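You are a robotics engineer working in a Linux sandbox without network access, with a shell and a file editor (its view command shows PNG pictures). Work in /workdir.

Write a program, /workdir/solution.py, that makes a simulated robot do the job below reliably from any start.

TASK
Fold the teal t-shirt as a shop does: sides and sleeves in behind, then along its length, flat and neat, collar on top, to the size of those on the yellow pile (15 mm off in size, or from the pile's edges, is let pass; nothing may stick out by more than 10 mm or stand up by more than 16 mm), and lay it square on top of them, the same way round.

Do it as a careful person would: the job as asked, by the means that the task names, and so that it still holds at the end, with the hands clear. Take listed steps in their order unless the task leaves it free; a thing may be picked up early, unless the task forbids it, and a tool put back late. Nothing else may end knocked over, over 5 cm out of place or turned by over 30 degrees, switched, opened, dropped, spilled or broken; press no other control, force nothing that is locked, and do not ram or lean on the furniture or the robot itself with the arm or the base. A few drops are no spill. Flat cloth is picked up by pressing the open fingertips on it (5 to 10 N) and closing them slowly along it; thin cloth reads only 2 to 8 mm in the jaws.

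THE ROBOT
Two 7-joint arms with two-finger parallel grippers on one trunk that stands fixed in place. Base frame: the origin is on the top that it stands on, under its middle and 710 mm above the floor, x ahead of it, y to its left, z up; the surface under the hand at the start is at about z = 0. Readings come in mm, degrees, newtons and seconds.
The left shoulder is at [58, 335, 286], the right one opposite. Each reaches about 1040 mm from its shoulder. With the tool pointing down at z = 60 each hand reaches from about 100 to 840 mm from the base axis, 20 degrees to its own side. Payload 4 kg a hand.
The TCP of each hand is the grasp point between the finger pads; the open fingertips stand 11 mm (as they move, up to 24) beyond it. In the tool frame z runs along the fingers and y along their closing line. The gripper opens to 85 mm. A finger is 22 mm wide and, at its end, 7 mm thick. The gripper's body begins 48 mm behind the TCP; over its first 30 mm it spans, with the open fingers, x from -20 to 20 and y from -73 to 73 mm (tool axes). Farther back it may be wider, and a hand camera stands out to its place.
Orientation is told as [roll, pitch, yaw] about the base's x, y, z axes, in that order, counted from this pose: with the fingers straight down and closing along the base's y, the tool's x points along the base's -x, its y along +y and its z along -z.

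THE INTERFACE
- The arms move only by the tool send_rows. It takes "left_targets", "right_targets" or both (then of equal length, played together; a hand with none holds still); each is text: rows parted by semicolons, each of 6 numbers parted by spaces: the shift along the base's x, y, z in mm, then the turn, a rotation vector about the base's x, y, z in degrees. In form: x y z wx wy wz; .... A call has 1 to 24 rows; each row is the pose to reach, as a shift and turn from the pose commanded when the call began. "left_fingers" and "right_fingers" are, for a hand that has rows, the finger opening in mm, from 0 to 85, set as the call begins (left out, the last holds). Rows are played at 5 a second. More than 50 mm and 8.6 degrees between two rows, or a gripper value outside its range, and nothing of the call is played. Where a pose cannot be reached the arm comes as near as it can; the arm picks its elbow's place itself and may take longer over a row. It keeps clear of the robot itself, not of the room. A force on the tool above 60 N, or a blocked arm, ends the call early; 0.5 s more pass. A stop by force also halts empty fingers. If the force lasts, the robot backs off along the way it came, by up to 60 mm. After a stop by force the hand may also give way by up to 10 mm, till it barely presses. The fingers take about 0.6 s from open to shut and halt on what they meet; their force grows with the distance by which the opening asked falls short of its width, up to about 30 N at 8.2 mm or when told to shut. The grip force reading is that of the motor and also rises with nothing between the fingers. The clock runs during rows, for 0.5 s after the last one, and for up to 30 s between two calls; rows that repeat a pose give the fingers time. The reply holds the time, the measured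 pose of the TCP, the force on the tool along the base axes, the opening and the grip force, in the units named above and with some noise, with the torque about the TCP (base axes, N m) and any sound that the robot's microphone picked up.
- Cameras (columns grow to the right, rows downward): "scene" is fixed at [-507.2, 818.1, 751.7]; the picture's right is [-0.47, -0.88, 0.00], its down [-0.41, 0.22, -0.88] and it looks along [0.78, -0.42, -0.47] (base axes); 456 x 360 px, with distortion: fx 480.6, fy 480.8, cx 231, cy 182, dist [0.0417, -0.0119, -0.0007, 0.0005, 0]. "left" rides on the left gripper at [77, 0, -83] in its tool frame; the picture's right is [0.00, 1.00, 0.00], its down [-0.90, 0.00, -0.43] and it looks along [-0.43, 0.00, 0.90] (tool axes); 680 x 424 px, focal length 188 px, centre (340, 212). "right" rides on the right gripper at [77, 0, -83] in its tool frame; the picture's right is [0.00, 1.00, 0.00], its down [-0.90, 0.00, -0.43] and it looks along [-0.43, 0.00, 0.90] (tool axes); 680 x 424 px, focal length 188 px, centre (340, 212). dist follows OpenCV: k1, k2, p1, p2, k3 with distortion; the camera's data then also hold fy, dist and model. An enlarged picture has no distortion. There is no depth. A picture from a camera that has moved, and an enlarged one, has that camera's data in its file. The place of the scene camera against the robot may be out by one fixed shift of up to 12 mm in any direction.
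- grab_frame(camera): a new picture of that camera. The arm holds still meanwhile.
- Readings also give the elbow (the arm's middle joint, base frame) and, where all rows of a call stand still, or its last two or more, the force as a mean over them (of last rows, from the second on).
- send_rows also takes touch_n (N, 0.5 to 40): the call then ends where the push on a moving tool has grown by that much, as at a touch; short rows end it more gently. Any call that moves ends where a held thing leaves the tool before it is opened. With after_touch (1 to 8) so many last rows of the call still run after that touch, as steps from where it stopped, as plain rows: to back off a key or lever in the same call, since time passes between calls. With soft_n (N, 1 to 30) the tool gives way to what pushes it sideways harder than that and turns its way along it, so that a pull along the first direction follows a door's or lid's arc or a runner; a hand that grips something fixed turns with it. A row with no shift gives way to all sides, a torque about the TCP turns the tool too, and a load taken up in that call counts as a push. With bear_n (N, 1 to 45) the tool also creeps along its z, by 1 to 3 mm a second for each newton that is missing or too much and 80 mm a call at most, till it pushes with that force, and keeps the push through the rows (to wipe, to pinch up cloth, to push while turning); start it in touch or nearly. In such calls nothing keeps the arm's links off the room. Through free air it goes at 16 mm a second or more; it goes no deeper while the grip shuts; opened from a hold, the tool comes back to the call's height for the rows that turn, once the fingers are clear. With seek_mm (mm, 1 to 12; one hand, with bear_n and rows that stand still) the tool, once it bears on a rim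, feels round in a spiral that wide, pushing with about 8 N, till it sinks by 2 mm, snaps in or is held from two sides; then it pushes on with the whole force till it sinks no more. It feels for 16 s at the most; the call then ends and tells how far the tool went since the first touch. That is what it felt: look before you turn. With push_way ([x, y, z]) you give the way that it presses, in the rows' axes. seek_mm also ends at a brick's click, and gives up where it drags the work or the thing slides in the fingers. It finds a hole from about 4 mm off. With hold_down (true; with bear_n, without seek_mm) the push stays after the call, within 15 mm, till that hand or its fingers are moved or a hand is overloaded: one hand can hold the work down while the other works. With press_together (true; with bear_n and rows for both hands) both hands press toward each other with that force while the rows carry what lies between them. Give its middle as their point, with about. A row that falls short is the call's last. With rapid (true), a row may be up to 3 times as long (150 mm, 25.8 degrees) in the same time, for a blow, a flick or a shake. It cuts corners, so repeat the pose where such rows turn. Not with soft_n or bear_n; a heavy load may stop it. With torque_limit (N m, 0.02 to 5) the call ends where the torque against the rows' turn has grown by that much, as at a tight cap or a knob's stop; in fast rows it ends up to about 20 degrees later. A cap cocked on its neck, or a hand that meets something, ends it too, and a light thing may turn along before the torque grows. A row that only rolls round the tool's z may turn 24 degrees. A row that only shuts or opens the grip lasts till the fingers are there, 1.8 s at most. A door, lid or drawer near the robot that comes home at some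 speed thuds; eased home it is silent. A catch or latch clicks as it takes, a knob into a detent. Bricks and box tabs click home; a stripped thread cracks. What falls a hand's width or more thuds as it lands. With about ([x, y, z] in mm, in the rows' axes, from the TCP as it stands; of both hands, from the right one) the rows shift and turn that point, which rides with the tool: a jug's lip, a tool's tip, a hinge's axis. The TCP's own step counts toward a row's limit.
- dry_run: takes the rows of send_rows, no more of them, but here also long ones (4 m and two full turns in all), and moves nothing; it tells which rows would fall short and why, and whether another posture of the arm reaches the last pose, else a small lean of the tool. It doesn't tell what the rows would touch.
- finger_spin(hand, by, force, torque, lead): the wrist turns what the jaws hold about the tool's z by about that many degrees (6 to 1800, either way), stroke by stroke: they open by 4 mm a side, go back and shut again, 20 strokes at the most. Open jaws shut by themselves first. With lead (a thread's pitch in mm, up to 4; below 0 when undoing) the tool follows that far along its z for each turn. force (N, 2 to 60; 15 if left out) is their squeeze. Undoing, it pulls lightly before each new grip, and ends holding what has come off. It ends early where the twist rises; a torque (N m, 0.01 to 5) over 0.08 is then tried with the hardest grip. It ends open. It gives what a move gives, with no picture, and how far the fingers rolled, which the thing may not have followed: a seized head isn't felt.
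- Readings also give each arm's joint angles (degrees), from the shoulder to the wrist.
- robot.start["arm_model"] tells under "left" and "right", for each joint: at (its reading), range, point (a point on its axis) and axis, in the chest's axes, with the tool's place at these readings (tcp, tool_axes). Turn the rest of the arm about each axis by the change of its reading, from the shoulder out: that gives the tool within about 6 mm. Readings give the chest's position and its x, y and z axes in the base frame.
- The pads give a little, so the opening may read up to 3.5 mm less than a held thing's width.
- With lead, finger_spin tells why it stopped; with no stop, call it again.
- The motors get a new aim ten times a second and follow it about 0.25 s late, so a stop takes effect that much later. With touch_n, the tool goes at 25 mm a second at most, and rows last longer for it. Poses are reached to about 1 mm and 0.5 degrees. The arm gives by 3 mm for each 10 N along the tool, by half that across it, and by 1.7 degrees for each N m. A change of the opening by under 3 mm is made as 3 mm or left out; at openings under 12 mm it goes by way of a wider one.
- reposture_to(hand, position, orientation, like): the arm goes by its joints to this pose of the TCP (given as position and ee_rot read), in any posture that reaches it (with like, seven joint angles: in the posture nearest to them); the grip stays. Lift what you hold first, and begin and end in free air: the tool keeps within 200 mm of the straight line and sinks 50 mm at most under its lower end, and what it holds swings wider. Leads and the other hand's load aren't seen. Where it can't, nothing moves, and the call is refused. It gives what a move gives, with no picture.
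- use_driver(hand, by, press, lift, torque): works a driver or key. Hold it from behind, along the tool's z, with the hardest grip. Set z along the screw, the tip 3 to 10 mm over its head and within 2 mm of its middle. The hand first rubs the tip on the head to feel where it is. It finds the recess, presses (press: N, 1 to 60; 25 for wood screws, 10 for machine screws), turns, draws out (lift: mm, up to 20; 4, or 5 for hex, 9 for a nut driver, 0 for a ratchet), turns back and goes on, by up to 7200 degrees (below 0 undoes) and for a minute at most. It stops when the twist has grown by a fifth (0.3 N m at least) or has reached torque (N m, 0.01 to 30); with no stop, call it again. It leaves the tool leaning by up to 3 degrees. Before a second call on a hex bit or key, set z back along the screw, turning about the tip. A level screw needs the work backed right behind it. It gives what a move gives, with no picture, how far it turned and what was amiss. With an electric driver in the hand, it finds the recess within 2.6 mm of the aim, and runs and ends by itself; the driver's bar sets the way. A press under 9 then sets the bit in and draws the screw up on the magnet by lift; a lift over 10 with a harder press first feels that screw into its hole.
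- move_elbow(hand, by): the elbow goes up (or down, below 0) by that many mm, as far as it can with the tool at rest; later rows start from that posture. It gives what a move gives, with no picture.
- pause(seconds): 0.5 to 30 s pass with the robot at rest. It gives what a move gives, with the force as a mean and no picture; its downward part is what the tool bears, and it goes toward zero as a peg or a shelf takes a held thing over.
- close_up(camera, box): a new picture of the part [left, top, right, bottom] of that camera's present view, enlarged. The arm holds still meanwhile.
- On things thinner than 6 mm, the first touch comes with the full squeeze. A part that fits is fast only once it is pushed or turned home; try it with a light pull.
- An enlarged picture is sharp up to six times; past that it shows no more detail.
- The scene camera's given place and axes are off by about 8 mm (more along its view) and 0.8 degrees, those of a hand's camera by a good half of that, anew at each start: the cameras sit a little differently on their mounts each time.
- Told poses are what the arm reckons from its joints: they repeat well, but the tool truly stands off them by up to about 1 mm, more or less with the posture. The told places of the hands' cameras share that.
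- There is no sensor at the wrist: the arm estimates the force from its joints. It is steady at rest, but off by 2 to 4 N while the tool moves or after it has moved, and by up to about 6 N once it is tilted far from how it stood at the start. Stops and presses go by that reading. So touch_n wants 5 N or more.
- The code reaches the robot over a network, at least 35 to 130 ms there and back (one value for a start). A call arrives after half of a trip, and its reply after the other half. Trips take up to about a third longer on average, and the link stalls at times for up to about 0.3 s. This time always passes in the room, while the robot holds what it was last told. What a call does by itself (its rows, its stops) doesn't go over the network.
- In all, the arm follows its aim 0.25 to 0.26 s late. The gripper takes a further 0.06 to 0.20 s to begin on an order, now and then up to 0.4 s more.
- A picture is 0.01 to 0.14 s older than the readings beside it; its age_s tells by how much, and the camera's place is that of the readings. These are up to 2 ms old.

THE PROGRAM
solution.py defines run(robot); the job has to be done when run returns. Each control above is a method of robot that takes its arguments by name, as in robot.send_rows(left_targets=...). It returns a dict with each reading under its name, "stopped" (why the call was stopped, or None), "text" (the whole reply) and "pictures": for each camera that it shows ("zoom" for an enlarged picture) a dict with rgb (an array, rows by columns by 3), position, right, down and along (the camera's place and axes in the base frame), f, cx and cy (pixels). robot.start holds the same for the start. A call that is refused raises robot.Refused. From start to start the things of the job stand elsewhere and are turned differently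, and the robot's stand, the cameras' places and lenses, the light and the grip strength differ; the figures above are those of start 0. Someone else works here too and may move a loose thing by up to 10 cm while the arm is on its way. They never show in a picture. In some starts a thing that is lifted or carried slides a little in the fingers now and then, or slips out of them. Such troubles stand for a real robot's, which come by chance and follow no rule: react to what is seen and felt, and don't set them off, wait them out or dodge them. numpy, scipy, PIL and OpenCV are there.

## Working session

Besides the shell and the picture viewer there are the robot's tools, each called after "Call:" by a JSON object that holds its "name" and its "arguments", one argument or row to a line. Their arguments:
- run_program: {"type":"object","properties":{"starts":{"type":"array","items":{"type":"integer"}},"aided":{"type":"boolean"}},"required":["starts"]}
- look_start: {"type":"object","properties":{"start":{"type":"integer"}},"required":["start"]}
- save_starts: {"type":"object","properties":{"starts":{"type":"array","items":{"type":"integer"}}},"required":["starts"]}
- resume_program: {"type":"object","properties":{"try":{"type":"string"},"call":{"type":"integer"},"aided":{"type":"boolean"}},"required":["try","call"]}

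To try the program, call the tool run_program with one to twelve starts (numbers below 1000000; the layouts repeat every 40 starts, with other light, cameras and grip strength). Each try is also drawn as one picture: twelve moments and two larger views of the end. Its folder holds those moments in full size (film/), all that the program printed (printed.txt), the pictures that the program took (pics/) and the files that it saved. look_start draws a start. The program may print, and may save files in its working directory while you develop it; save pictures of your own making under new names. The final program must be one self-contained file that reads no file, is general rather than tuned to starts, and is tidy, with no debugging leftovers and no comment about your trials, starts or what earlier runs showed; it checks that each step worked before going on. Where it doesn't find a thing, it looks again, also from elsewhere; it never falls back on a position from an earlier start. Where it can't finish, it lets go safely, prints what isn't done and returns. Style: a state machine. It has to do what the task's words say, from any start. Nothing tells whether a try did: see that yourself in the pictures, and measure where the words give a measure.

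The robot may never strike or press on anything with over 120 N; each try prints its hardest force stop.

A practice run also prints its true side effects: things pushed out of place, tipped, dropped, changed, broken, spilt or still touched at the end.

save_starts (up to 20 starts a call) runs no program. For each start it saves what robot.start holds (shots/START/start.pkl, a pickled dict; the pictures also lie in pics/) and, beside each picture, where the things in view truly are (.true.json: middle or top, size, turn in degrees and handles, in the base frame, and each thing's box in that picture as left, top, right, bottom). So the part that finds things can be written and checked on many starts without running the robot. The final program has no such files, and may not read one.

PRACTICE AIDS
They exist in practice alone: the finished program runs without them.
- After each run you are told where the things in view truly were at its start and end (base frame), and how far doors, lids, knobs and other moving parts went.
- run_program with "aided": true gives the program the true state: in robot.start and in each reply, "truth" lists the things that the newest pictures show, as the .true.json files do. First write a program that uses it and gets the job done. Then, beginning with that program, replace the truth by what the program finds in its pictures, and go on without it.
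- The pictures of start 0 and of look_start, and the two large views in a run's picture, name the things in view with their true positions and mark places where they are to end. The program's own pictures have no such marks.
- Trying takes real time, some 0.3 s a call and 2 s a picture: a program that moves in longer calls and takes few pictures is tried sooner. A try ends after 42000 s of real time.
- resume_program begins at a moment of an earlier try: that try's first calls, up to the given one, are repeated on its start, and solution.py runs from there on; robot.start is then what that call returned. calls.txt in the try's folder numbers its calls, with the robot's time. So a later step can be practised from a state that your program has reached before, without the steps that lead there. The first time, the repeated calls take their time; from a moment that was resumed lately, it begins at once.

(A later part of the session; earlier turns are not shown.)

```bash
cd /workdir; cat src/a_geometry.py src/b_arms.py src/c_plan.py
```

```text
import itertools

import cv2
import numpy as np
from scipy import ndimage, optimize
from scipy.sparse import csgraph
from scipy.spatial import ConvexHull
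from scipy.spatial.transform import Rotation

HANDS = ("left", "right")
X_AXIS, Y_AXIS, UP = np.eye(3)
TOOL_DOWN = np.diag([-1.0, 1.0, -1.0])


class Setback(Exception):
    """A step did not do what it should."""


# ---------------------------------------------------------------- geometry

def turn(axis, degrees):
    """Rotation matrices about one unit axis, for an angle or an array of angles."""
    skew = np.cross(np.eye(3), axis)
    angle = np.radians(np.asarray(degrees, float))[..., None, None]
    return np.eye(3) + np.sin(angle) * skew + (1 - np.cos(angle)) * (skew @ skew)


def tool_axes(heading, roll=0.0, pitch=0.0, flip=0):
    """Tool axes for jaws that close across `heading`.

    The hand rolls about the heading, pitches about its closing line, and `flip`
    puts its camera on the other side.
    """
    return (turn(UP, heading) @ turn(X_AXIS, roll) @ turn(Y_AXIS, pitch)
            @ turn(UP, 180.0 * flip) @ TOOL_DOWN)


def wrap(degrees):
    return (degrees + 180.0) % 360.0 - 180.0


def bearing(vector):
    return float(np.degrees(np.arctan2(vector[1], vector[0])))


def other_hand(hand):
    return HANDS[hand == "left"]


def short_of(value, least):
    return np.maximum(least - value, 0.0)


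class Frame:
    """A place on the table: u runs along `heading`, v to the left of it."""

    def __init__(self, origin, heading):
        self.origin = np.array([origin[0], origin[1], 0.0])
        self.heading = wrap(float(heading))
        self.axes = turn(UP, heading)

    def at(self, u, v, z=0.0):
        return self.origin + np.stack(np.broadcast_arrays(u, v, z), -1) @ self.axes.T

    def local(self, points):
        return (np.asarray(points) - self.origin) @ self.axes

    def moved(self, u, v, by=0.0):
        return Frame(self.at(u, v), self.heading + by)

    def box(self, low, high, z=0.0):
        """The corners and the middle of a level rectangle."""
        return self.at(*np.array([*itertools.product(*zip(low, high)), np.add(low, high) / 2]).T, z)


def segment_gaps(first, second):
    """Distances between all segments of two sets, shaped (..., n, 2, 3) and (..., m, 2, 3)."""
    a, b = first[..., :, None, 0, :], second[..., None, :, 0, :]
    d, e = first[..., :, None, 1, :] - a, second[..., None, :, 1, :] - b
    r = a - b
    dd, ee, de, dr, er = (np.einsum("...i,...i", p, q)
                          for p, q in ((d, d), (e, e), (d, e), (d, r), (e, r)))
    s = np.clip((de * er - dr * ee) / (dd * ee - de * de + 1e-6), 0, 1)
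    t = np.clip((de * s + er) / ee, 0, 1)
    s = np.clip((de * t - dr) / dd, 0, 1)
    return np.linalg.norm(r + s[..., None] * d - t[..., None] * e, axis=-1)


# ---------------------------------------------------------------- the arms

WRIST_LENGTH = 309.5
# Capsules round an arm: column, upper arm, forearm, wrist, camera, plug, knuckles, fingers.
LIMB_RADII = np.array([50.0, 55.0, 50.0, 45.0, 36.0, 24.0, 26.0, 20.0])
HAND_LIMBS = np.array([[[0, 0, -WRIST_LENGTH], [0, 0, -100]], [[70, 0, -100], [55, 0, -150]],
                       [[-40, 0, -100], [-40, 0, -110]], [[0, -42, -52], [0, 42, -52]],
                       [[0, 0, -40], [0, 0, 0]]], float)
# The camera post between the arms: foot, bracket and pole.
POST_RADII = np.array([48.0, 32.0, 20.0])
POST = np.array([[[0, 0, 0], [0, 0, 40]], [[45, 0, 85], [-90, 0, 85]],
                 [[0, 0, 85], [-260, 0, 1115]]], float)


class Chain:
    """One arm's kinematics, worked out for many postures at once."""

    def __init__(self, start, hand):
        model = start["arm_model"][hand]
        chest, axes = np.array(start["chest position"], float), np.array(start["chest axes"], float)
        self.at, self.limits = np.array(model["at"], float), np.array(model["range"], float)
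        self.points = np.array(model["point"]) @ axes + chest
        self.axes = np.array(model["axis"]) @ axes
        self.axes /= np.linalg.norm(self.axes, axis=1)[:, None]
        self.tcp = np.array(model["tcp"]) @ axes + chest
        self.tool = (np.array(model["tool_axes"]) @ axes).T
        self.foot = self.points[0] * [1, 1, 0]

    def forward(self, joints):
        """TCP, tool axes, and each joint's point and axis."""
        rotation, shift, points, axes = np.eye(3), np.zeros(joints.shape[:-1] + (3,)), [], []
        for i, (point, axis) in enumerate(zip(self.points, self.axes)):
            points.append(rotation @ point + shift)
            axes.append(np.broadcast_to(rotation @ axis, shift.shape))
            rotation = rotation @ turn(axis, joints[..., i] - self.at[i])
            shift = points[-1] - rotation @ point
        return rotation @ self.tcp + shift, rotation @ self.tool, np.stack(points, -2), np.stack(axes, -2)

    def follow(self, joints, position, axes, rounds=2, swivel=None):
        """The least joint motion that reaches a pose; `swivel` fixes the upper arm's turn."""
        for _ in range(rounds):
            tcp, tool, points, pivots = self.forward(joints)
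            twist = 0.5 * np.cross(tool, axes, axis=-2).sum(-1)
            error = np.concatenate([(position - tcp) / 400, twist], -1)
            jacobian = np.concatenate([np.cross(pivots, tcp[:, None] - points) / 400, pivots], -1)
            if swivel is not None:
                error = np.column_stack([error, np.radians(swivel - joints[:, 2])])
                jacobian = np.concatenate([jacobian, np.tile(np.eye(7)[:, 2:3], (len(joints), 1, 1))], -1)
            gram = jacobian.swapaxes(1, 2) @ jacobian + 1e-4 * np.eye(error.shape[1])
            step = (jacobian @ np.linalg.solve(gram, error[..., None]))[..., 0]
            joints = joints + np.degrees(step / np.maximum(1, np.abs(step).max(1, keepdims=True) / 0.5))
        return joints

    def posture(self, position, axes, swivel):
        """Elbow-up postures for the given poses."""
        wrist = position - WRIST_LENGTH * axes[:, :, 2] - self.foot
        joints = np.tile([0.0, 35, 0, 80, 0, 55, 0], (len(axes), 1))
        joints[:, 0] = np.degrees(np.arctan2(wrist[:, 1], wrist[:, 0])) * self.axes[0, 2]
        _, tool, _, pivots = self.forward(joints)
        sine = np.einsum("ni,ni->n", np.cross(tool[:, :, 1], axes[:, :, 1]), pivots[:, 6])
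        joints[:, 6] = np.degrees(np.arctan2(sine, np.einsum("ni,ni->n", tool[:, :, 1], axes[:, :, 1])))
        return wrap(self.follow(joints, position, axes, 9, swivel))

    def limbs(self, joints):
        """The end points of the arm's capsules, and its TCP."""
        tcp, tool, points, _ = self.forward(joints)
        nodes = np.stack([np.broadcast_to(self.foot, tcp.shape)] + [points[..., i, :] for i in (1, 3, 5)], -2)
        hand = tcp[..., None, None, :] + HAND_LIMBS @ tool.swapaxes(-1, -2)[..., None, :, :]
        return np.concatenate([np.stack([nodes[..., :-1, :], nodes[..., 1:, :]], -2), hand], -3), tcp

    def clearance(self, limbs):
        """How far another arm's limbs keep from the upright line through this arm's shoulder."""
        line = self.foot + np.array([[0 * UP, 550 * UP]])
        return (segment_gaps(line, limbs) - LIMB_RADII).min((-1, -2))


class Room:
    """The space that the arms keep to: over the work and round their own feet."""

    def __init__(self, chains, things=()):
        ring = turn(UP, np.arange(0, 360, 30)) @ X_AXIS
        self.feet = [chain.foot for chain in chains.values()]
        spots = [foot + 190 * ring for foot in self.feet]
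        spots += [point + margin * ring for points, margin in things for point in points]
        self.walls = ConvexHull(np.concatenate(spots)[:, :2]).equations

    def depth(self, points):
        return -(points[..., :2] @ self.walls[:, :2].T + self.walls[:, 2]).max(-1)


def arm_trouble(chain, joints, limbs, room):
    """How far postures break the margins to the joint limits, the table, the room and the post."""
    slack = np.minimum(joints - chain.limits[:, 0], chain.limits[:, 1] - joints)
    low = limbs[..., 1:7, :, 2].min(-1) - LIMB_RADII[1:7]
    inside = room.depth(limbs[..., 1:, :, :]).min(-1) - LIMB_RADII[1:]
    post = segment_gaps(limbs[..., 1:, :, :], POST) - LIMB_RADII[1:, None] - POST_RADII
    own = segment_gaps(limbs[..., 3:, :, :], limbs[..., :2, :, :]) - LIMB_RADII[3:, None] - LIMB_RADII[:2]
    return (2 * short_of(slack, np.array([6, 6, 6, 4, 6, 6, 6])).sum(-1) + 2 * short_of(joints[..., 3], 22)
            + short_of(low.min(-1), 20) + 0.5 * short_of(inside.min(-1), 0)
            + short_of(post.min((-1, -2)), 22) + short_of(own.min((-1, -2)), 18))


def gap_between(left, right):
    return (segment_gaps(left, right) - LIMB_RADII[:, None] - LIMB_RADII).min((-1, -2))


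# ---------------------------------------------------------------- planning a two-handed stroke

ARM_GAP = 22.0
SLIGHT_TROUBLE, MOST_TROUBLE = 5.0, 18.0  # How far, in mm, a move may eat into its margins.
FINGER_WIDTH = 22.0
SHUT_REACH, OPEN_REACH = 24.0, 11.0  # How far the fingertips stand beyond the TCP.
WRAP_RADIUS = 12.0  # A hand that rolls winds cloth round its finger.


class Stroke:
    """The way of the fingertips: of two grips `span` apart on one crease, or of one hand if that is 0.

    A key is (frame, z, lean, stage). The crease lies along the frame's u with its middle at the
    origin, and the cloth is laid down toward -v. `lean` raises the grip at +u over the other.
    `stage` runs from 0 (pinch) over 1 (lifted) and 2 (carried) to 3 (laid down).
    """

    def __init__(self, span, keys, swing=0.0, pitch=0.0, reach=SHUT_REACH, step=60.0):
        self.span, self.swing, self.pitch, self.reach = span, swing, pitch, reach
        table = np.array([[*frame.origin[:2], z, frame.heading, lean, stage] for frame, z, lean, stage in keys])
        table[:, 3] = np.unwrap(table[:, 3], period=360)
        rows, self.key_rows = [table[0]], [0]
        for a, b in zip(table, table[1:]):
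            count = max(1, int(np.ceil(max(np.linalg.norm((b - a)[:3]) / step, abs(b - a)[3] / 6))))
            rows.extend(np.linspace(a, b, count + 1)[1:])
            self.key_rows.append(len(rows) - 1)
        rows = np.array(rows)
        self.middle, self.heading, self.lean, self.stage = rows[:, :3], rows[:, 3], rows[:, 4], rows[:, 5]

    def poses(self, style, hand, numbers):
        """TCP positions and tool axes of one hand, for each set of `numbers`."""
        end, flip = style[hand]
        _, pitch, pitch_change, *rolls = numbers[:, :6].T if hand == "left" else numbers[:, 6:12].T
        blend = np.array([np.interp(self.stage, range(4), row) for row in np.eye(4)])
        roll = np.column_stack(rolls) @ blend[1:]
        pitch = self.pitch + pitch[:, None] + pitch_change[:, None] * np.clip(self.stage - 1, 0, 1)
        swing = np.sin(np.pi * np.clip(self.stage - 1, 0, 1))[:, None] * numbers[:, None, 12:14] * self.swing
        along = turn(UP, self.heading) @ X_AXIS * self.span + self.lean[:, None] * UP
        axes = tool_axes(self.heading, roll, pitch, flip)
        tips = self.middle + end * along / 2 + np.pad(swing, ((0, 0), (0, 0), (0, 1)))
        tips -= WRAP_RADIUS * np.radians(roll)[..., None] * (turn(UP, self.heading) @ Y_AXIS)
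        tips[..., 2] += FINGER_WIDTH / 2 * np.abs(axes[..., 2, 0])
        return tips - self.reach * axes[..., 2], axes


class Plan:
    """A stroke, with the poses and postures that carry it out."""

    def __init__(self, planner, stroke, style, numbers, room):
        self.stroke, self.style, self.numbers = stroke, style, numbers
        (self.trouble,), joints = planner.roll_out(stroke, style, numbers[None], room)
        self.cost = self.trouble + numbers ** 2 @ planner.PRICE
        self.joints = {hand: track[0] for hand, track in joints.items()}
        self.poses = {hand: list(zip(*(part[0] for part in stroke.poses(style, hand, numbers[None]))))
                      for hand in style}

    def between(self, first, last):
        """Both hands' poses after key `first`, up to key `last`."""
        rows = self.stroke.key_rows
        return {hand: poses[rows[first] + 1:rows[last] + 1] for hand, poses in self.poses.items()}


class Planner:
    """Finds how the hands must lean, and the postures to begin in, for a stroke to be within reach."""

    # For each hand: swivel, pitch, its change in the carry, and roll at stages 1 to 3. Then the carry's swing.
    SPREAD = np.array([20, 22, 8, 15, 20, 20] * 2 + [12, 12], float)
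    BOUND = np.array([70, 55, 45, 50, 55, 55] * 2 + [45, 45], float)
    PRICE = np.array([0.2, 1.0, 4.0, 0.4, 0.4, 0.8] * 2 + [0.2, 0.2]) / 400

    def __init__(self, chains):
        self.chains = chains
        self.random = np.random.default_rng(0)

    def roll_out(self, stroke, style, numbers, room):
        """Trouble along the stroke, and each hand's joints, for each set of numbers."""
        trouble, limbs, joints = 0.0, {}, {}
        for hand in style:
            chain, index = self.chains[hand], HANDS.index(hand)
            position, axes = stroke.poses(style, hand, numbers)
            track = [chain.posture(position[:, 0], axes[:, 0], numbers[:, 6 * index])]
            for row in range(1, position.shape[1]):
                track.append(chain.follow(track[-1], position[:, row], axes[:, row]))
            joints[hand] = np.stack(track, 1)
            limbs[hand], tcp = chain.limbs(joints[hand])
            haste = np.abs(np.diff(joints[hand], axis=1, prepend=joints[hand][:, :1])).max(-1)
            trouble = trouble + (arm_trouble(chain, joints[hand], limbs[hand], room)
                                 + short_of(1.5, np.linalg.norm(tcp - position, axis=-1))
                                 + short_of(22, haste))
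        if len(style) == 2:
            trouble = trouble + short_of(gap_between(*limbs.values()), ARM_GAP)
        else:
            trouble = trouble + short_of(self.chains[other_hand(hand)].clearance(limbs[hand]), 110)
        return 0.7 * trouble.max(1) + 0.6 * trouble.mean(1), joints

    def improve(self, stroke, room, search, rounds, count=70):
        """Cross-entropy search that goes on from an earlier one."""
        for _ in range(rounds):
            numbers = self.random.multivariate_normal(search["mean"], search["spread"], count)
            numbers = np.clip(np.vstack([search["best"], search["mean"], numbers]), -self.BOUND, self.BOUND)
            trouble, _ = self.roll_out(stroke, search["style"], numbers, room)
            cost = trouble + numbers ** 2 @ self.PRICE
            order = np.argsort(cost)[:count // 6]
            steps = numbers[order] - search["mean"]
            search.update(best=numbers[order[0]], cost=cost[order[0]], mean=numbers[order].mean(0),
                          spread=0.6 * search["spread"] + 0.4 * steps.T @ steps / len(order) + 0.1 * np.eye(14))

    def plan(self, stroke, room):
        if stroke.span:
            styles = [{"left": (end, left), "right": (-end, right)}
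                      for end in (1, -1) for left in (0, 1) for right in (0, 1)]
        else:
            styles = [{hand: (0, flip)} for hand in HANDS for flip in (0, 1)]
        searches = [dict(style=style, best=np.zeros(14), mean=np.zeros(14), spread=np.diag(self.SPREAD ** 2))
                    for style in styles]
        for keep, rounds in ((8, 2), (4, 4), (2, 8), (1, 16)):
            searches = searches[:keep]
            for search in searches:
                self.improve(stroke, room, search, rounds)
            searches.sort(key=lambda search: search["cost"])
            if searches[0]["cost"] < 0.05:
                break
        return Plan(self, stroke, searches[0]["style"], searches[0]["best"], room)
```

```bash
cd /workdir; cat src/d_rig.py src/e_see.py src/e_eyes.py
```

```text
# ---------------------------------------------------------------- moving the robot

ROWS_PER_CALL = 14
ARM_GIVE = 0.55  # mm for each newton along the tool
EMPTY_JAWS = 1.2
# Ways to lift an arm clear: its swing, the upper arm's rise and the elbow's bend, in degrees.
LIFTS = [(0, 14, 0), (0, 26, 18), (22, 16, 10), (-22, 16, 10), (45, 22, 18), (-45, 22, 18)]


class Rig:
    """The robot's controls, in absolute poses."""

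    def __init__(self, robot):
        self.robot, self.reading, self.random = robot, robot.start, np.random.default_rng(2)
        self.chains = {hand: Chain(robot.start, hand) for hand in HANDS}
        self.aim = {hand: self.pose(hand) for hand in HANDS}
        self.holding = set()

    def pose(self, hand):
        turned = Rotation.from_euler("xyz", self.reading[hand + "_ee_rot"], degrees=True)
        return np.array(self.reading[hand + "_position"], float), turned.as_matrix() @ TOOL_DOWN

    def joints(self, hand):
        return np.array(self.reading[hand + "_joint angles"], float)

    def opening(self, hand):
        return self.reading[hand + "_opening"]

    def row(self, hand, position, axes):
        twist = Rotation.from_matrix(axes @ self.aim[hand][1].T).as_rotvec(degrees=True)
        return " ".join(f"{value:.2f}" for value in np.r_[position - self.aim[hand][0], twist])

    def send(self, paths, fingers=None, **options):
        """One call of rows; `paths` holds a list of poses for each hand that moves."""
        for hand, path in paths.items():
            options[hand + "_targets"] = "; ".join(self.row(hand, *pose) for pose in path)
            if fingers is not None:
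                options[hand + "_fingers"] = float(fingers)
        try:
            self.reading = self.robot.send_rows(**options)
            fault = self.reading["stopped"]
        except self.robot.Refused as refusal:
            self.reading, fault = self.robot.pause(seconds=0.5), str(refusal)
        for hand, path in paths.items():
            (position, axes), (goal, turned) = self.pose(hand), path[-1]
            if "bear_n" in options:
                goal = np.r_[goal[:2], position[2] - ARM_GIVE * options["bear_n"]]
            elif not fault and np.linalg.norm(position - goal) > 15:
                fault = f"the {hand} hand fell short"
            elif np.linalg.norm(self.reading[hand + "_ft_force"]) < 4:
                goal = position
            self.aim[hand] = (position, axes) if fault else (goal, turned)
        for hand in [hand for hand in self.holding if self.opening(hand) < EMPTY_JAWS]:
            self.holding.remove(hand)
            fault = f"the cloth slipped from the {hand} hand"
        if fault:
            raise Setback(fault)

    def play(self, paths, fingers=None, step=45.0, **options):
        """Move through the poses, in rows of at most `step` mm."""
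        rows = {hand: [self.aim[hand]] for hand in paths}
        for goals in zip(*paths.values()):
            legs = {}
            for hand, (position, axes) in zip(paths, goals):
                here, turned = rows[hand][-1]
                legs[hand] = here, turned, position - here, Rotation.from_matrix(axes @ turned.T).as_rotvec()
            count = int(1 + max(max(np.linalg.norm(shift) / step, np.degrees(np.linalg.norm(twist)) / 8)
                                for _, _, shift, twist in legs.values()))
            for hand, (here, turned, shift, twist) in legs.items():
                rows[hand] += [(here + share * shift, Rotation.from_rotvec(share * twist).as_matrix() @ turned)
                               for share in np.arange(1, count + 1) / count]
        total = len(next(iter(rows.values())))
        for chunk in np.array_split(np.arange(1, total), -(-(total - 1) // ROWS_PER_CALL)):
            self.send({hand: [path[i] for i in chunk] for hand, path in rows.items()}, fingers, **options)

    def shift(self, hands, by, fingers=None, **options):
        self.play({hand: [(self.aim[hand][0] + by, self.aim[hand][1])] for hand in hands}, fingers, **options)

    def set_fingers(self, hands, opening):
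        self.holding -= set(hands)
        self.send({hand: [self.aim[hand]] for hand in hands}, opening)

    def pinch(self, hands, force):
        """Press the open fingertips on the cloth and close them along it."""
        press = dict(bear_n=force, push_way=[0, 0, -1])
        self.send({hand: [(self.aim[hand][0] - depth * UP, self.aim[hand][1]) for depth in (1.5, 3, 3)]
                   for hand in hands}, **press)
        try:
            self.send({hand: [self.aim[hand]] for hand in hands}, 0, **press)
        except Setback:
            self.set_fingers(hands, 0)
        self.holding |= {hand for hand in hands if self.opening(hand) > EMPTY_JAWS}

    def draw_back(self, hands):
        """Draw open fingers out of the cloth along their own length."""
        self.play({hand: [(self.aim[hand][0] - 22 * self.aim[hand][1][:, 2] + 10 * UP, self.aim[hand][1])]
                   for hand in hands})

    def postures_near(self, hand, joints, room, count):
        """`joints` and random postures like it, with their limbs and how badly each is placed."""
        swing, rise, fold, twist = self.random.uniform([-130, -10, -15, -60], [130, 50, 60, 60], (count, 4)).T
        change = np.column_stack([swing, -rise, 0 * rise, fold, 0 * rise, rise - fold, twist])
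        postures = joints + np.vstack([np.zeros(7), change])
        limbs, tcp = self.chains[hand].limbs(postures)
        trouble = 2 * arm_trouble(self.chains[hand], postures, limbs, room) + short_of(tcp[:, 2], 150)
        return postures, limbs, trouble

    def aside(self, hand, way, room, sight=None):
        """Joints for the other arm that keep it clear of a hand's limbs on their `way`, and out of its sight."""
        other = other_hand(hand)
        postures, limbs, cost = self.postures_near(other, self.joints(other), room, 500)
        cost += 2 * short_of(gap_between(limbs[:, None], way).min(1), 45)
        cost += 0.01 * np.abs(postures - postures[0]).sum(1)
        if sight is not None:
            cost += 0.5 * short_of(segment_gaps(sight, limbs[:, 1:]) - LIMB_RADII[1:], 25).max((-1, -2))
        return {other: postures[np.argmin(cost)]}

    def stops(self, hand, goal, room, extra):
        """Postures that an arm may pass through on its way to `goal`, with `extra` random ones near each end."""
        here = self.joints(hand)
        stops = [here, goal, (here + goal) / 2]
        for end in (here, goal):
            stops += [end + [swing, -rise, 0, fold, 0, rise - fold, 0] for swing, rise, fold in LIFTS]
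            postures, _, trouble = self.postures_near(hand, end, room, 10 * extra)
            stops += list(postures[1:][np.argsort(trouble[1:], kind="stable")[:extra]])
        return np.array(stops)

    def leg_troubles(self, hand, stops, room):
        """Trouble of each joint move between a hand's stops, for each stop of the other arm."""
        chain, nodes, other = self.chains[hand], stops[hand], other_hand(hand)
        share = np.linspace(0, 1, 13)[:, None]
        joints = nodes[:, None, None] * (1 - share) + nodes[None, :, None] * share
        limbs, tcp = chain.limbs(joints)
        stray = np.linalg.norm(tcp - tcp[:, :, :1] * (1 - share) - tcp[:, :, -1:] * share, axis=-1)
        floor = min(140, tcp[0, 0, 0, 2] - 3, tcp[1, 1, 0, 2] - 3)
        trouble = arm_trouble(chain, joints, limbs, room) + short_of(150, stray) + short_of(tcp[..., 2], floor)
        gaps = np.array([gap_between(limbs, still) for still in self.chains[other].limbs(stops[other])[0]])
        return (trouble + short_of(gaps, ARM_GAP))[..., 1:].max(-1)

    def route_through(self, stops, room):
        """The cheapest order of one-armed moves from each arm's first stop to its second, and its worst trouble."""
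        size = len(stops["left"])
        trouble, cost = np.zeros((2,) + (size,) * 4)
        for hand in HANDS:
            legs = self.leg_troubles(hand, stops, room)
            lengths = 10 + np.abs(stops[hand][:, None] - stops[hand]).max(-1) / 20
            for still in range(size):
                place = np.s_[:, still, :, still] if hand == "left" else np.s_[still, :, still, :]
                trouble[place], cost[place] = legs[still], lengths + 4 * legs[still]
        _, before = csgraph.dijkstra(cost.reshape(size ** 2, -1), indices=0, return_predecessors=True)
        node = tuple(int(np.abs(stops[hand][1] - stops[hand][0]).max() > 0.01) for hand in HANDS)
        moves, worst = [], 0.0
        while node != (0, 0):
            last = divmod(int(before[node[0] * size + node[1]]), size)
            moved = int(node[0] == last[0])
            moves.insert(0, (HANDS[moved], stops[HANDS[moved]][node[moved]]))
            node, worst = last, max(worst, trouble[last + node])
        return moves, worst

    def route(self, goals, room, tries=(0, 4, 4, 4)):
        """Moves that bring empty hands to the joint angles in `goals`, and the worst trouble on the way."""
        routes = []
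        for extra in tries:
            stops = {hand: self.stops(hand, goals.get(hand, self.joints(hand)), room, extra) for hand in HANDS}
            routes.append(self.route_through(stops, room))
            if routes[-1][1] < SLIGHT_TROUBLE:
                break
        return min(routes, key=lambda route: route[1])

    def travel(self, moves, trouble):
        if trouble > MOST_TROUBLE:
            raise Setback("the arms find no clear way")
        for hand, joints in moves:
            position, axes, _, _ = self.chains[hand].forward(joints)
            orientation = Rotation.from_matrix(axes @ TOOL_DOWN).as_euler("xyz", degrees=True)
            try:
                self.reading = self.robot.reposture_to(hand=hand, position=position.tolist(),
                                                       orientation=orientation.tolist(), like=joints.tolist())
            except self.robot.Refused:
                way = self.chains[hand].forward(np.linspace(self.joints(hand), joints, 13)[1:])
                self.play({hand: list(zip(*way[:2]))})
                continue
            self.aim[hand] = self.pose(hand) if self.reading["stopped"] else (position, axes)
            if self.reading["stopped"]:
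                raise Setback(self.reading["stopped"])


# ---------------------------------------------------------------- reading pictures

def joined(right, left):
    """A whole outline, counter-clockwise in (u, v), from its two halves."""
    return np.vstack([np.array(right, float) * [1, -1], left[::-1]])


# Half outlines, with u from the hem edge toward the collar.
NECK = [(388, 60), (397, 50), (389, 38), (383.5, 10)]
OPEN_SIDE = [(0, 148.5), (231, 150.5), (217, 187), (296, 236), (335, 179), (352, 146), *NECK]
FIRST_SIDE, STRIP_SIDE = [(0, 64), (385, 63), *NECK], [(0, 77), (380, 76), *NECK]
PILE_SIDE = [(0, 20), (4, 55), (10, 76), (21, 83), (156, 85), (168, 78), (180, 55), (189, 45), (183, 18)]
SHIRT, STRIP, PILE = (joined(half, half) for half in (OPEN_SIDE, STRIP_SIDE, PILE_SIDE))
HALF_FOLDED = {-1: joined(FIRST_SIDE, OPEN_SIDE), 1: joined(OPEN_SIDE, FIRST_SIDE)}
# The top shirt of the pile: its box in its own frame, its top, and the height of its visible rim.
PILE_LOW, PILE_HIGH = np.array([-3.5, -90.0]), np.array([195.5, 90.0])
PILE_MIDDLE, PILE_TOP, PILE_RIM = 96.0, 41.0, 30.0
STRIP_LENGTH, PACKET_TOP = 395.0, PILE_TOP + 13
CLEAR_ROWS = 222  # Below this row a hand camera sees its own fingers.


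class View:
    """A picture, with the means to lay it flat on a level plane."""

    def __init__(self, picture, correction=np.zeros(6), clear_slope=np.inf):
        self.told = np.array(picture["position"], float), np.array([picture[n] for n in ("right", "down", "along")]).T
        self.eye, self.axes = self.corrected(correction)
        self.focal = np.array([picture["f"], picture.get("fy", picture["f"])])
        self.centre = np.array([picture["cx"], picture["cy"]])
        self.radial = picture.get("dist", [0, 0])[:2]
        self.clear_slope = clear_slope
        self.rgb = cv2.GaussianBlur(np.asarray(picture["rgb"], np.float32), (0, 0), 0.7)

    def corrected(self, correction):
        """The camera's place and axes, given its shift and turn on the mount."""
        eye, axes = self.told
        return eye + axes @ correction[:3], axes @ Rotation.from_rotvec(correction[3:], degrees=True).as_matrix()

    def project(self, points):
        """Pixels of points, and whether they are in clear sight."""
        rays = (points - self.eye) @ self.axes
        slope = rays[..., :2] / np.maximum(rays[..., 2:], 1)
        square = np.minimum((slope ** 2).sum(-1, keepdims=True), 1)
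        pixels = self.centre + self.focal * slope * (1 + self.radial[0] * square + self.radial[1] * square ** 2)
        steep = self.eye[2] - points[..., 2] > 0.3 * np.linalg.norm(rays, axis=-1)
        inside = ((pixels > 1) & (pixels < np.array(self.rgb.shape[1::-1]) - 2)).all(-1)
        return pixels, inside & steep & (rays[..., 2] > 1) & (slope[..., 1] < self.clear_slope)

    def shades(self, points):
        """How teal and how yellow a grid of points looks, and which of them are in sight."""
        pixels, seen = self.project(points)
        red, green, blue = np.moveaxis(cv2.remap(self.rgb, pixels.astype(np.float32), None, cv2.INTER_LINEAR), -1, 0)
        light = (red + green + blue) / 3 + 8
        teal, yellow = ((green + blue) / 2 - red) / light, (green - blue) / light
        return {"teal": np.where(np.abs(yellow) < 0.17, teal, np.minimum(teal, 0.1)),
                "yellow": np.where(np.abs(red - green - 0.3 * light) < 0.3 * light, yellow, np.minimum(yellow, 0.3)),
                "seen": seen}


class Colour:
    """The shade that marks a cloth: `sure` inside it, `edge` on its outline, `bare` beside it."""

    def __init__(self, name, sure, edge, bare):
        self.name, self.sure, self.edge, self.bare = name, sure, edge, bare


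TEAL, YELLOW = Colour("teal", 0.27, 0.11, -0.14), Colour("yellow", 0.5, 0.45, 0.36)


class Sheet:
    """A level grid of points in a frame."""

    def __init__(self, frame, low, high, z, pitch):
        self.frame, self.low, self.z, self.pitch = frame, np.array(low, float), z, pitch
        self.u, self.v = np.meshgrid(*(np.arange(a, b, pitch) for a, b in zip(low, high)), indexing="ij")
        self.points = frame.at(self.u, self.v, z)

    def at(self, rows, columns):
        return self.frame.at(self.low[0] + self.pitch * rows, self.low[1] + self.pitch * columns, self.z)


def evidence(views, sheet, colour):
    """+1 where any view shows the cloth, below 0 where they show something else, 0 where unknown."""
    cloth, bare = np.zeros((2, *sheet.u.shape), bool)
    for view in views:
        shade = view.shades(sheet.points)
        cloth |= shade["seen"] & (shade[colour.name] > colour.sure)
        bare |= shade["seen"] & (shade[colour.name] < colour.bare)
    cloth = ndimage.binary_fill_holes(ndimage.binary_opening(cloth, iterations=2))
    return np.where(cloth, 1.0, -0.4 * bare).astype(np.float32)


def best_match(votes, sheet, shape, headings=range(-180, 180, 5)):
    """The place of a shape that agrees best with the votes, the share of it seen there, and their overlap."""
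    middle = (shape.min(0) + shape.max(0)) / 2
    half = int(np.linalg.norm(shape - middle, axis=1).max() / sheet.pitch) + 7
    size, padded, best = 2 * half + 1, np.pad(votes, half), (-np.inf,)
    for heading in headings:
        corners = np.round((shape - middle) @ turn(UP, heading)[:2, :2].T / sheet.pitch + half).astype(np.int32)
        inside = cv2.fillPoly(np.zeros((size, size), np.uint8), [corners[:, ::-1].copy()], 1)
        stencil = (1.6 * inside - 0.6 * cv2.dilate(inside, np.ones((11, 11), np.uint8))).astype(np.float32)
        _, score, _, (column, row) = cv2.minMaxLoc(cv2.matchTemplate(padded, stencil, cv2.TM_CCORR))
        if score > best[0]:
            covered = padded[row:row + size, column:column + size][inside > 0]
            frame = Frame(sheet.at(row, column), sheet.frame.heading + heading).moved(*-middle)
            overlap = (covered > 0).sum() / max(1, (votes > 0).sum() + (covered < 0).sum())
            best = score, frame, (covered > 0).mean(), overlap
    return best[1:]


def trace(view, sheet, colour):
    """The outline of the largest patch of a colour where it is in clear sight, and how much of it that is."""
    shade = view.shades(sheet.points)
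    patches, count = ndimage.label(ndimage.binary_opening(shade["seen"] & (shade[colour.name] > colour.edge), iterations=2))
    weights = ndimage.sum(shade[colour.name] > colour.sure, patches, range(count + 1))[1:]
    if not count or weights.max() * sheet.pitch ** 2 < 4000:
        return np.zeros((0, 3)), 0.0
    patch = (patches == 1 + np.argmax(weights)).astype(np.uint8)
    columns, rows = max(cv2.findContours(patch, cv2.RETR_EXTERNAL, cv2.CHAIN_APPROX_NONE)[0], key=len)[::2, 0].T
    beside = ndimage.binary_dilation((shade["teal"] < TEAL.bare) & (patch == 0), iterations=6)
    clear = (beside & ndimage.binary_erosion(shade["seen"], iterations=3))[rows, columns]
    return sheet.at(rows[clear], columns[clear]), clear.mean()


def distances(points, shape):
    """Signed distances of (u, v) points from a shape's outline, outside being positive."""
    sides = np.roll(shape, -1, 0) - shape
    offsets = points[:, None, :2] - shape
    offsets = offsets - np.clip((offsets * sides).sum(-1) / (sides ** 2).sum(-1), 0, 1)[..., None] * sides
    nearest = np.linalg.norm(offsets, axis=-1).argmin(1)
    offset, side = offsets[np.arange(len(points)), nearest], sides[nearest]
    return np.linalg.norm(offset, axis=1) * np.sign(offset[:, 0] * side[:, 1] - offset[:, 1] * side[:, 0])


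def fit_shape(outline, frame, shape):
    """The frame near `frame` in which a shape lies on an outline, and the share of the outline that fits."""
    if len(outline) < 30:
        return frame, 0.0
    pivot = frame.moved(shape[:, 0].mean(), 0)

    def place(numbers):
        return pivot.moved(*numbers).moved(-shape[:, 0].mean(), 0)

    numbers = np.zeros(3)
    for loss, scale in (("soft_l1", 8), ("cauchy", 2)):
        numbers = optimize.least_squares(lambda x: distances(place(x).local(outline), shape), numbers,
                                         loss=loss, f_scale=scale, diff_step=1e-3, x_scale=[3, 3, 1]).x
    return place(numbers), np.mean(np.abs(distances(place(numbers).local(outline), shape)) < 7)


def fit_pile(outline, heading):
    """The frame of the pile's top shirt, whichever way round it lies, and the share of the outline that fits."""
    middle = Frame((outline.min(0) + outline.max(0)) / 2, heading)
    fits = [fit_shape(outline, middle.moved(0, 0, by).moved(-PILE_MIDDLE, 0), PILE) for by in range(0, 360, 45)]
    return min(fits, key=lambda fit: np.minimum(np.abs(distances(fit[0].local(outline), PILE)), 12).mean())


def shift_between(first, second, shape):
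    """How far a shape's points lie apart in two frames, on average."""
    return np.linalg.norm(first.at(*shape.T) - second.at(*shape.T), axis=1).mean()


def surround(shape, margin):
    """The u and v of eight points that lie `margin` outside a shape."""
    ways = (turn(UP, np.arange(22.5, 360, 45)) @ X_AXIS)[:, :2]
    return (shape[np.argmax(shape @ ways.T, 0)] + margin * ways).T


def calibrate(sightings, frame):
    """A camera's shift and turn on its mount, and the flat shirt's frame, from (view, outline) pairs."""
    rays = [(outline[::3] - view.eye) @ view.axes for view, outline in sightings]

    def misfit(numbers):
        errors = [numbers[3:] / [3, 3, 3, 0.3, 0.3, 0.3]]
        for (view, outline), own in zip(sightings, rays):
            eye, axes = view.corrected(numbers[3:])
            ways = own @ axes.T
            points = eye + ways * (outline[0, 2] - eye[2]) / ways[:, 2:]
            errors.append(0.4 * np.clip(distances(frame.moved(*numbers[:3]).local(points), SHIRT), -25, 25))
        return np.concatenate(errors)

    numbers = optimize.least_squares(misfit, np.full(9, 0.01), loss="soft_l1").x
    return numbers[3:], frame.moved(*numbers[:3])


def edge_line(points, side, low, high):
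    """Offset and slope of one side's edge between u = `low` and `high`, for (u, v) points."""
    middle = (points[:, 1].min() + points[:, 1].max()) / 2
    edge = points[(points[:, 0] > low) & (points[:, 0] < high) & (side * (points[:, 1] - middle) > 0)]
    if len(edge) < 10:
        raise Setback("an edge of the shirt is out of sight")
    return optimize.least_squares(lambda x: x[0] + x[1] * edge[:, 0] - edge[:, 1], [np.median(edge[:, 1]), 0],
                                  loss="cauchy", f_scale=2, x_scale=[100, 1]).x


# ---------------------------------------------------------------- pointing the hand cameras

class Eyes:
    """Takes pictures with the hand cameras from places where nothing is in the way."""

    def __init__(self, rig):
        self.rig, self.random = rig, np.random.default_rng(1)
        self.mount, self.lens, self.corrections = {}, {}, {}
        for hand in HANDS:
            picture, (position, axes) = rig.robot.start["pictures"][hand], rig.pose(hand)
            self.mount[hand] = ((np.array(picture["position"]) - position) @ axes,
                                axes.T @ np.array([picture[name] for name in ("right", "down", "along")]).T)
            self.lens[hand] = picture["f"], np.array([picture["cx"], picture["cy"]]), picture["rgb"].shape[1]

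    def viewpoint(self, hand, points, room, unlike=()):
        """Joints that bring all `points` into the hand's picture, and what that view costs."""
        chain, (offset, camera), (focal, centre, width) = self.rig.chains[hand], self.mount[hand], self.lens[hand]
        middle = points.mean(0)
        mean, spread = np.array([0, 0, 380, 0, 0, 0, 0.0]), np.array([110, 110, 90, 150, 18, 18, 12.0])
        numbers = self.random.normal(mean, spread, (900, 7))
        for shrink in (0.35, 0.15, 0.06, 0.0):
            axes = tool_axes(*numbers[:, 3:6].T)
            eye = middle + numbers[:, :3]
            joints = chain.posture(eye - axes @ offset, axes, numbers[:, 6])
            limbs, tcp = chain.limbs(joints)
            rays = (points - eye[:, None]) @ axes @ camera
            pixels = centre + focal * rays[..., :2] / np.maximum(rays[..., 2:], 1)
            outside = short_of(pixels, 12).sum(-1) + short_of([width - 12, CLEAR_ROWS], pixels).sum(-1)
            sight = np.stack(np.broadcast_arrays(eye[:, None], points), -2)
            hidden = short_of(segment_gaps(sight, limbs[:, :3]) - LIMB_RADII[:3], 5).max(-1).mean(-1)
            crowded = short_of(self.rig.chains[other_hand(hand)].clearance(limbs), 150)
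            alike = sum(1 + np.cos(np.radians(numbers[:, 3] - yaw)) for yaw in unlike)
            cost = (2 * arm_trouble(chain, joints, limbs, room) + np.linalg.norm(tcp + axes @ offset - eye, axis=1)
                    + short_of(tcp[:, 2], 170) + 0.6 * outside.mean(-1) + 0.1 * outside.max(-1) + hidden
                    + 0.3 * crowded + 4 * alike + 0.02 * numbers[:, 2] + 0.04 * np.hypot(*numbers[:, :2].T)
                    + 0.005 * np.abs(joints - self.rig.joints(hand)).sum(1))
            best = np.argsort(cost)[:6]
            chosen = numbers[best]
            numbers = np.vstack([chosen, self.random.normal(np.repeat(chosen, 50, 0), shrink * spread)])
        return dict(hand=hand, joints=joints[best[0]], cost=cost[best[0]], yaw=chosen[0, 3],
                    limbs=limbs[best[0]], sight=sight[best[0]])

    def face(self, points, room, hands, unlike, favour):
        """Move the better placed camera over `points`; a calibrated one may cost `favour` more."""
        options = []
        for tries in ((0,), (0, 4), (4, 4)):
            views = [self.viewpoint(hand, points, room, unlike) for hand in hands]
            for view in views:
                view["cost"] += favour * (view["hand"] not in self.corrections)
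            for view in sorted(views, key=lambda view: view["cost"]):
                goals = self.rig.aside(view["hand"], view["limbs"][None], room, view["sight"])
                moves, trouble = self.rig.route({view["hand"]: view["joints"], **goals}, room, tries)
                options.append((view["cost"] + 6 * trouble, view, moves, trouble))
                if trouble < SLIGHT_TROUBLE:
                    break
            _, view, moves, trouble = min(options, key=lambda option: option[0])
            if options[-1][-1] < SLIGHT_TROUBLE and view["hand"] in self.corrections or trouble < 1:
                break
        self.rig.travel(moves, trouble)
        return view["hand"], view["yaw"]

    def read(self, camera, picture):
        if camera not in HANDS:
            return View(picture)
        focal, centre, _ = self.lens[camera]
        return View(picture, self.corrections.get(camera, np.zeros(6)), (CLEAR_ROWS + 8 - centre[1]) / focal)

    def take(self, camera):
        return self.read(camera, self.rig.robot.grab_frame(camera=camera)["pictures"][camera])
```

```bash
cd /workdir; cat src/devbase.py src/dev4.py rep2.py an2.py
```

```text
import os, time, pickle, builtins, traceback
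_log = open('log.txt', 'w')
def log(*a): builtins.print(*a, file=_log, flush=True)
START = int(os.getcwd().split('start')[-1]); VAR = START // 40
class Spy:
    def __init__(s, robot):
        s.r = robot; s.start = robot.start; s.Refused = robot.Refused; s.n = 0; s.tag = 'start'; s.t0 = time.time(); s.truth = {}; s.last = robot.start; s.note(robot.start)
    def note(s, r):
        for t in r.get('truth', []):
            if t['name'].startswith('teal'): s.truth['shirt'] = t
            if t['name'].startswith('folded'): s.truth['top' if t['centre'][2] > 20 else 'low'] = t
    def keep(s, r, cam, z=''):
        s.note(r); p = list(r['pictures'].values())[0]
        pickle.dump(dict(pic=p, truth=r.get('truth'), hand=cam, corr=s.job.eyes.corrections.get(cam, np.zeros(6)), pile=s.job.pile and (s.job.pile.origin, s.job.pile.heading), shirt=s.job.shirt and (s.job.shirt.origin, s.job.shirt.heading)), open('v%02d_%s%s.pkl' % (s.n, s.tag, z), 'wb')); s.n += 1
        t = s.truth.get('shirt')
        if t and not z and any(x['name'].startswith('teal') for x in r.get('truth', [])): log('   T', {k: t[k] for k in ('centre', 'corners', 'top_z', 'own_corners', 'neck')})
        return r
    def grab_frame(s, camera): return s.keep(s.r.grab_frame(camera=camera), camera)
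    def close_up(s, camera, box): return s.keep(s.r.close_up(camera=camera, box=box), camera, 'z')
    def show(s, what):
        l = s.last; log(what, 't=%.1f' % l['time'], 'real %.0f' % (time.time() - s.t0), l['stopped'] or '')
        for h in HANDS: log('    ', h, l[h + '_position'], l[h + '_ee_rot'], 'F', l[h + '_ft_force'], 'op', l[h + '_opening'], 'J', l[h + '_joint angles'])
    def send_rows(s, **k):
        s.last = s.r.send_rows(**k); s.show('shut' if k.get('left_fingers', k.get('right_fingers')) == 0 else 'rows'); return s.last
    def reposture_to(s, **k):
        try: s.last = s.r.reposture_to(**k)
        except s.Refused as e: log('REFUSED', e, k['hand'], np.round(k['position']), np.round(k['orientation']), np.round(k['like'])); raise
        s.show('post'); return s.last
    def pause(s, **k):
        s.last = s.r.pause(**k); s.show('PAUSE'); return s.last
def instrument(job, spy):
    spy.job = job
    def wrap_state(name):
        f = getattr(job, name)
        def g(*a, **k):
            spy.tag = name; log('STATE', name)
            try: out = f(*a, **k)
            except Setback as e: log('SETBACK', name, e); raise
            log('  shirt', job.shirt and (job.shirt.origin[:2].round(1).tolist(), round(job.shirt.heading, 1)), 'pile', job.pile and (job.pile.origin[:2].round(1).tolist(), round(job.pile.heading, 1)))
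            return out
        g.__name__ = name
        setattr(job, name, g)
    for name in dir(Job):
        if name.split('_')[0] in ('find', 'measure', 'fold', 'check', 'spread', 'lay', 'slide', 'return', 'smooth', 'recover') and name not in ('fold_side',): wrap_state(name)
    plan = job.planner.plan
    def p(*a, **k):
        r = plan(*a, **k); log('plan', spy.tag, 'trouble %.1f cost %.1f' % (r.trouble, r.cost), r.style, r.numbers.round().astype(int).tolist()); return r
    job.planner.plan = p
    def watch(name, show, owner=None):
        f = getattr(owner, name) if owner else globals()[name]
        def g(*a, **k):
            r = f(*a, **k); m = show(a, r)
            if m is not None: log('  ' + name, m)
            return r
        setattr(owner, name, g) if owner else globals().__setitem__(name, g)
    watch('best_match', lambda a, r: 'share %.2f overlap %.2f' % r[1:]); watch('fit_pile', lambda a, r: '%.2f' % r[1])
    watch('edge_line', lambda a, r: (a[1], (r @ [[1, 1], [22, 345]]).round(1).tolist()))
    watch('new_place', lambda a, r: (a[2].name, r and round(shift_between(r, a[0], a[1]), 1)), job)
    watch('route', lambda a, r: 'n %d trouble %.1f' % (len(r[0]), r[1]) if r[1] > 1 else None, job.rig)
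    def tr(a, r):
        if spy.tag == 'check_packet' and len(r[0]):
            p = job.pile.local(r[0])[:, :2]; return 'seen %.2f packet %s' % (r[1], np.r_[PILE_LOW - p.min(0), p.max(0) - PILE_HIGH].round().astype(int).tolist())
        if not spy.tag.startswith('fold'): return 'seen %.2f' % r[1]
    watch('trace', tr)
    look = job.look
    def l(points, *a, **k):
        r = look(points, *a, **k)
        if spy.tag in ('check_shirt', 'check_packet'):
            px = r[0].project(points)[0]; spy.close_up(r[1], [int(x) for x in (*np.maximum(px.min(0) - 10, 0), *np.minimum(px.max(0) + 10, [680, 424]))])
        return r
    job.look = l
def stereo(job, tag='end'):
    spy = job.rig.robot; spy.tag = tag; pts = job.pile.box(PILE_LOW - 25, PILE_HIGH + 25, PILE_TOP + 15)
    try:
        view, hand, _ = job.look(pts); home = job.rig.aim[hand]
        for k, d in enumerate(((0, 0), (-45, -25), (25, -60), (-10, 35))):
            if k: job.rig.play({hand: [(home[0] + [*d, 0], home[1])]}); view = job.eyes.take(hand)
            px = view.project(pts)[0]; spy.close_up(hand, [int(x) for x in (*np.maximum(px.min(0), 0), *np.minimum(px.max(0), [680, 424]))])
    except Setback as e: log('stereo', e)
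def run(robot):
    spy = Spy(robot); job = Job(spy); instrument(job, spy)
    job.run()
    if job.laid and not os.environ.get('V'): stereo(job)
import sys,glob,re,ast,numpy as np,cv2
from v2 import *
ims=[];strips=[]
for a in sys.argv[1:]:
  for d in sorted(glob.glob('runs/'+a),key=lambda s:(s[:8],int(s.split('start')[1]))):
    try: L=open(d+'/log.txt').read().split('\n')
    except OSError: continue
    n=d.split('start')[1];out=[];jaws=[];ed=[];side=0;pl=[0]*14
    for i,l in enumerate(L):
        if l.startswith('shut'): jaws.append('/'.join(re.search(r'op (\S+)',L[i+k])[1] for k in (1,2)))
        if l.startswith('  edge_line'): ed.append(ast.literal_eval(l[12:])[1])
        if 'packet [' in l: out.append(l[l.index('['):])
        if l.startswith('plan fold_onto') and len(jaws)<3 and "'left'" in l and "'right'" in l: pl=ast.literal_eval(l[l.rindex('['):])
        if l.startswith('SETBACK'): out.append(l[8:60])
        if l.startswith('  new_place') and 'None' not in l: out.append(l[12:])
    P=load(d,'check_packetz');S=load(d,'measure_pile');Z=load(d,'check_shirtz')
    if S: o,h=S[0]['shirt'];side=int(np.sign(np.cross([np.cos(np.radians(h)),np.sin(np.radians(h)),0],S[0]['pile'][0]-o)[2]))
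    print(n,'jaws',*jaws,'| w',np.round(np.array(ed[-1])-ed[-2]).astype(int) if ed else '','2nd',side,*out,'| pitch',pl[1],pl[7],'roll',pl[5],pl[11],'| top',P and P[-1]['truth'] and teal(P[-1])['top_z'])
    for r in P[-1:]:
        o,h=r['pile'];res=1.0;im=rect(fix(r),o,h,-35,225,-125,125,res,54);cv2.rectangle(im,(35,30),(215,229),(0,0,255),1)
        cv2.putText(im,n+(' top %.0f'%teal(r)['top_z'] if r['truth'] else ''),(5,15),0,.45,(0,0,255),1);ims.append(im)
    if S and Z:
        o,h=S[-1]['shirt'];im=rect(fix(Z[-1]),o,h,-30,420,-125,125,1.2,9);cv2.putText(im,n,(5,15),0,.45,(0,0,255),1);strips.append(im)
cv2.imwrite('tmp/m.png',mont(ims,6));cv2.imwrite('tmp/s.png',mont(strips,6))
import sys,glob,re,ast,pickle
from v2 import load
exec(open('solution.py').read())
def view(r): return View(r['pic'],r['corr'])
for a in sys.argv[1:]:
  for d in sorted(glob.glob('runs/'+a),key=lambda s:(s[:8],int(s.split('start')[1]))):
    Z=load(d,'check_shirtz');P=load(d,'check_packetz');M=load(d,'measure_pile')
    if len(Z)<2 or not P: continue
    L=open(d+'/log.txt').read().split('\n');f2=Frame(*M[0]['shirt'])
    o,_=trace(view(Z[-1]),Sheet(f2,(-30,-150),(430,150),9,1),TEAL);p=f2.local(o)[:,:2]
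    def w(p,lo,hi): q=p[(p[:,0]>lo)&(p[:,0]<hi)];return q[:,1].max(),q[:,1].min()
    S=[np.subtract(*w(p,*r)) for r in ((5,40),(180,220),(330,375))]
    pf=Frame(*P[0]['pile']);o,_=trace(view(P[0]),Sheet(pf,(-40,-150),(240,150),56,1),TEAL);q=pf.local(o)[:,:2]
    up,lo=w(q,110,200),w(q,10,45)
    i=[i for i,l in enumerate(L) if l.startswith('plan fold_onto') and "'left'" in l and "'right'" in l and not any(m.startswith('shut') for m in L[i:i+1])]
    j=max(k for k,l in enumerate(L) if l=='STATE fold_onto_pile');c=[L[k] for k in i if k>j];c=[l for l in c[:4] if float(l.split()[3])<.5][:1] or [min(c[:4],key=lambda l:float(l.split()[5]))]
    x=ast.literal_eval(c[0][c[0].rindex('['):]);way=[L[k] for k in i if k>j].index(c[0])
    jaws=['/'.join(re.search(r'op (\S+)',L[k+m])[1] for m in (1,2)) for k,l in enumerate(L) if l.startswith('shut')][-1]
    print(d[5:].replace('_start',':').ljust(8),'strip %3.0f %3.0f %3.0f'%tuple(S),'| low %3.0f up %3.0f flare %2.0f'%(lo[0]-lo[1],up[0]-up[1],up[0]-up[1]-S[2]),'cen %3.0f %3.0f'%(sum(lo)/2,sum(up)/2),'u %3.0f %3.0f'%(q[:,0].min(),q[:,0].max()),
          '| w%d p %3d %3d dp %3d %3d r1 %3d %3d r2 %3d %3d r3 %3d %3d'%(way,x[1],x[7],x[2],x[8],x[3],x[9],x[4],x[10],x[5],x[11]),'turn %3.0f'%wrap(pf.heading-f2.heading),jaws)
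```

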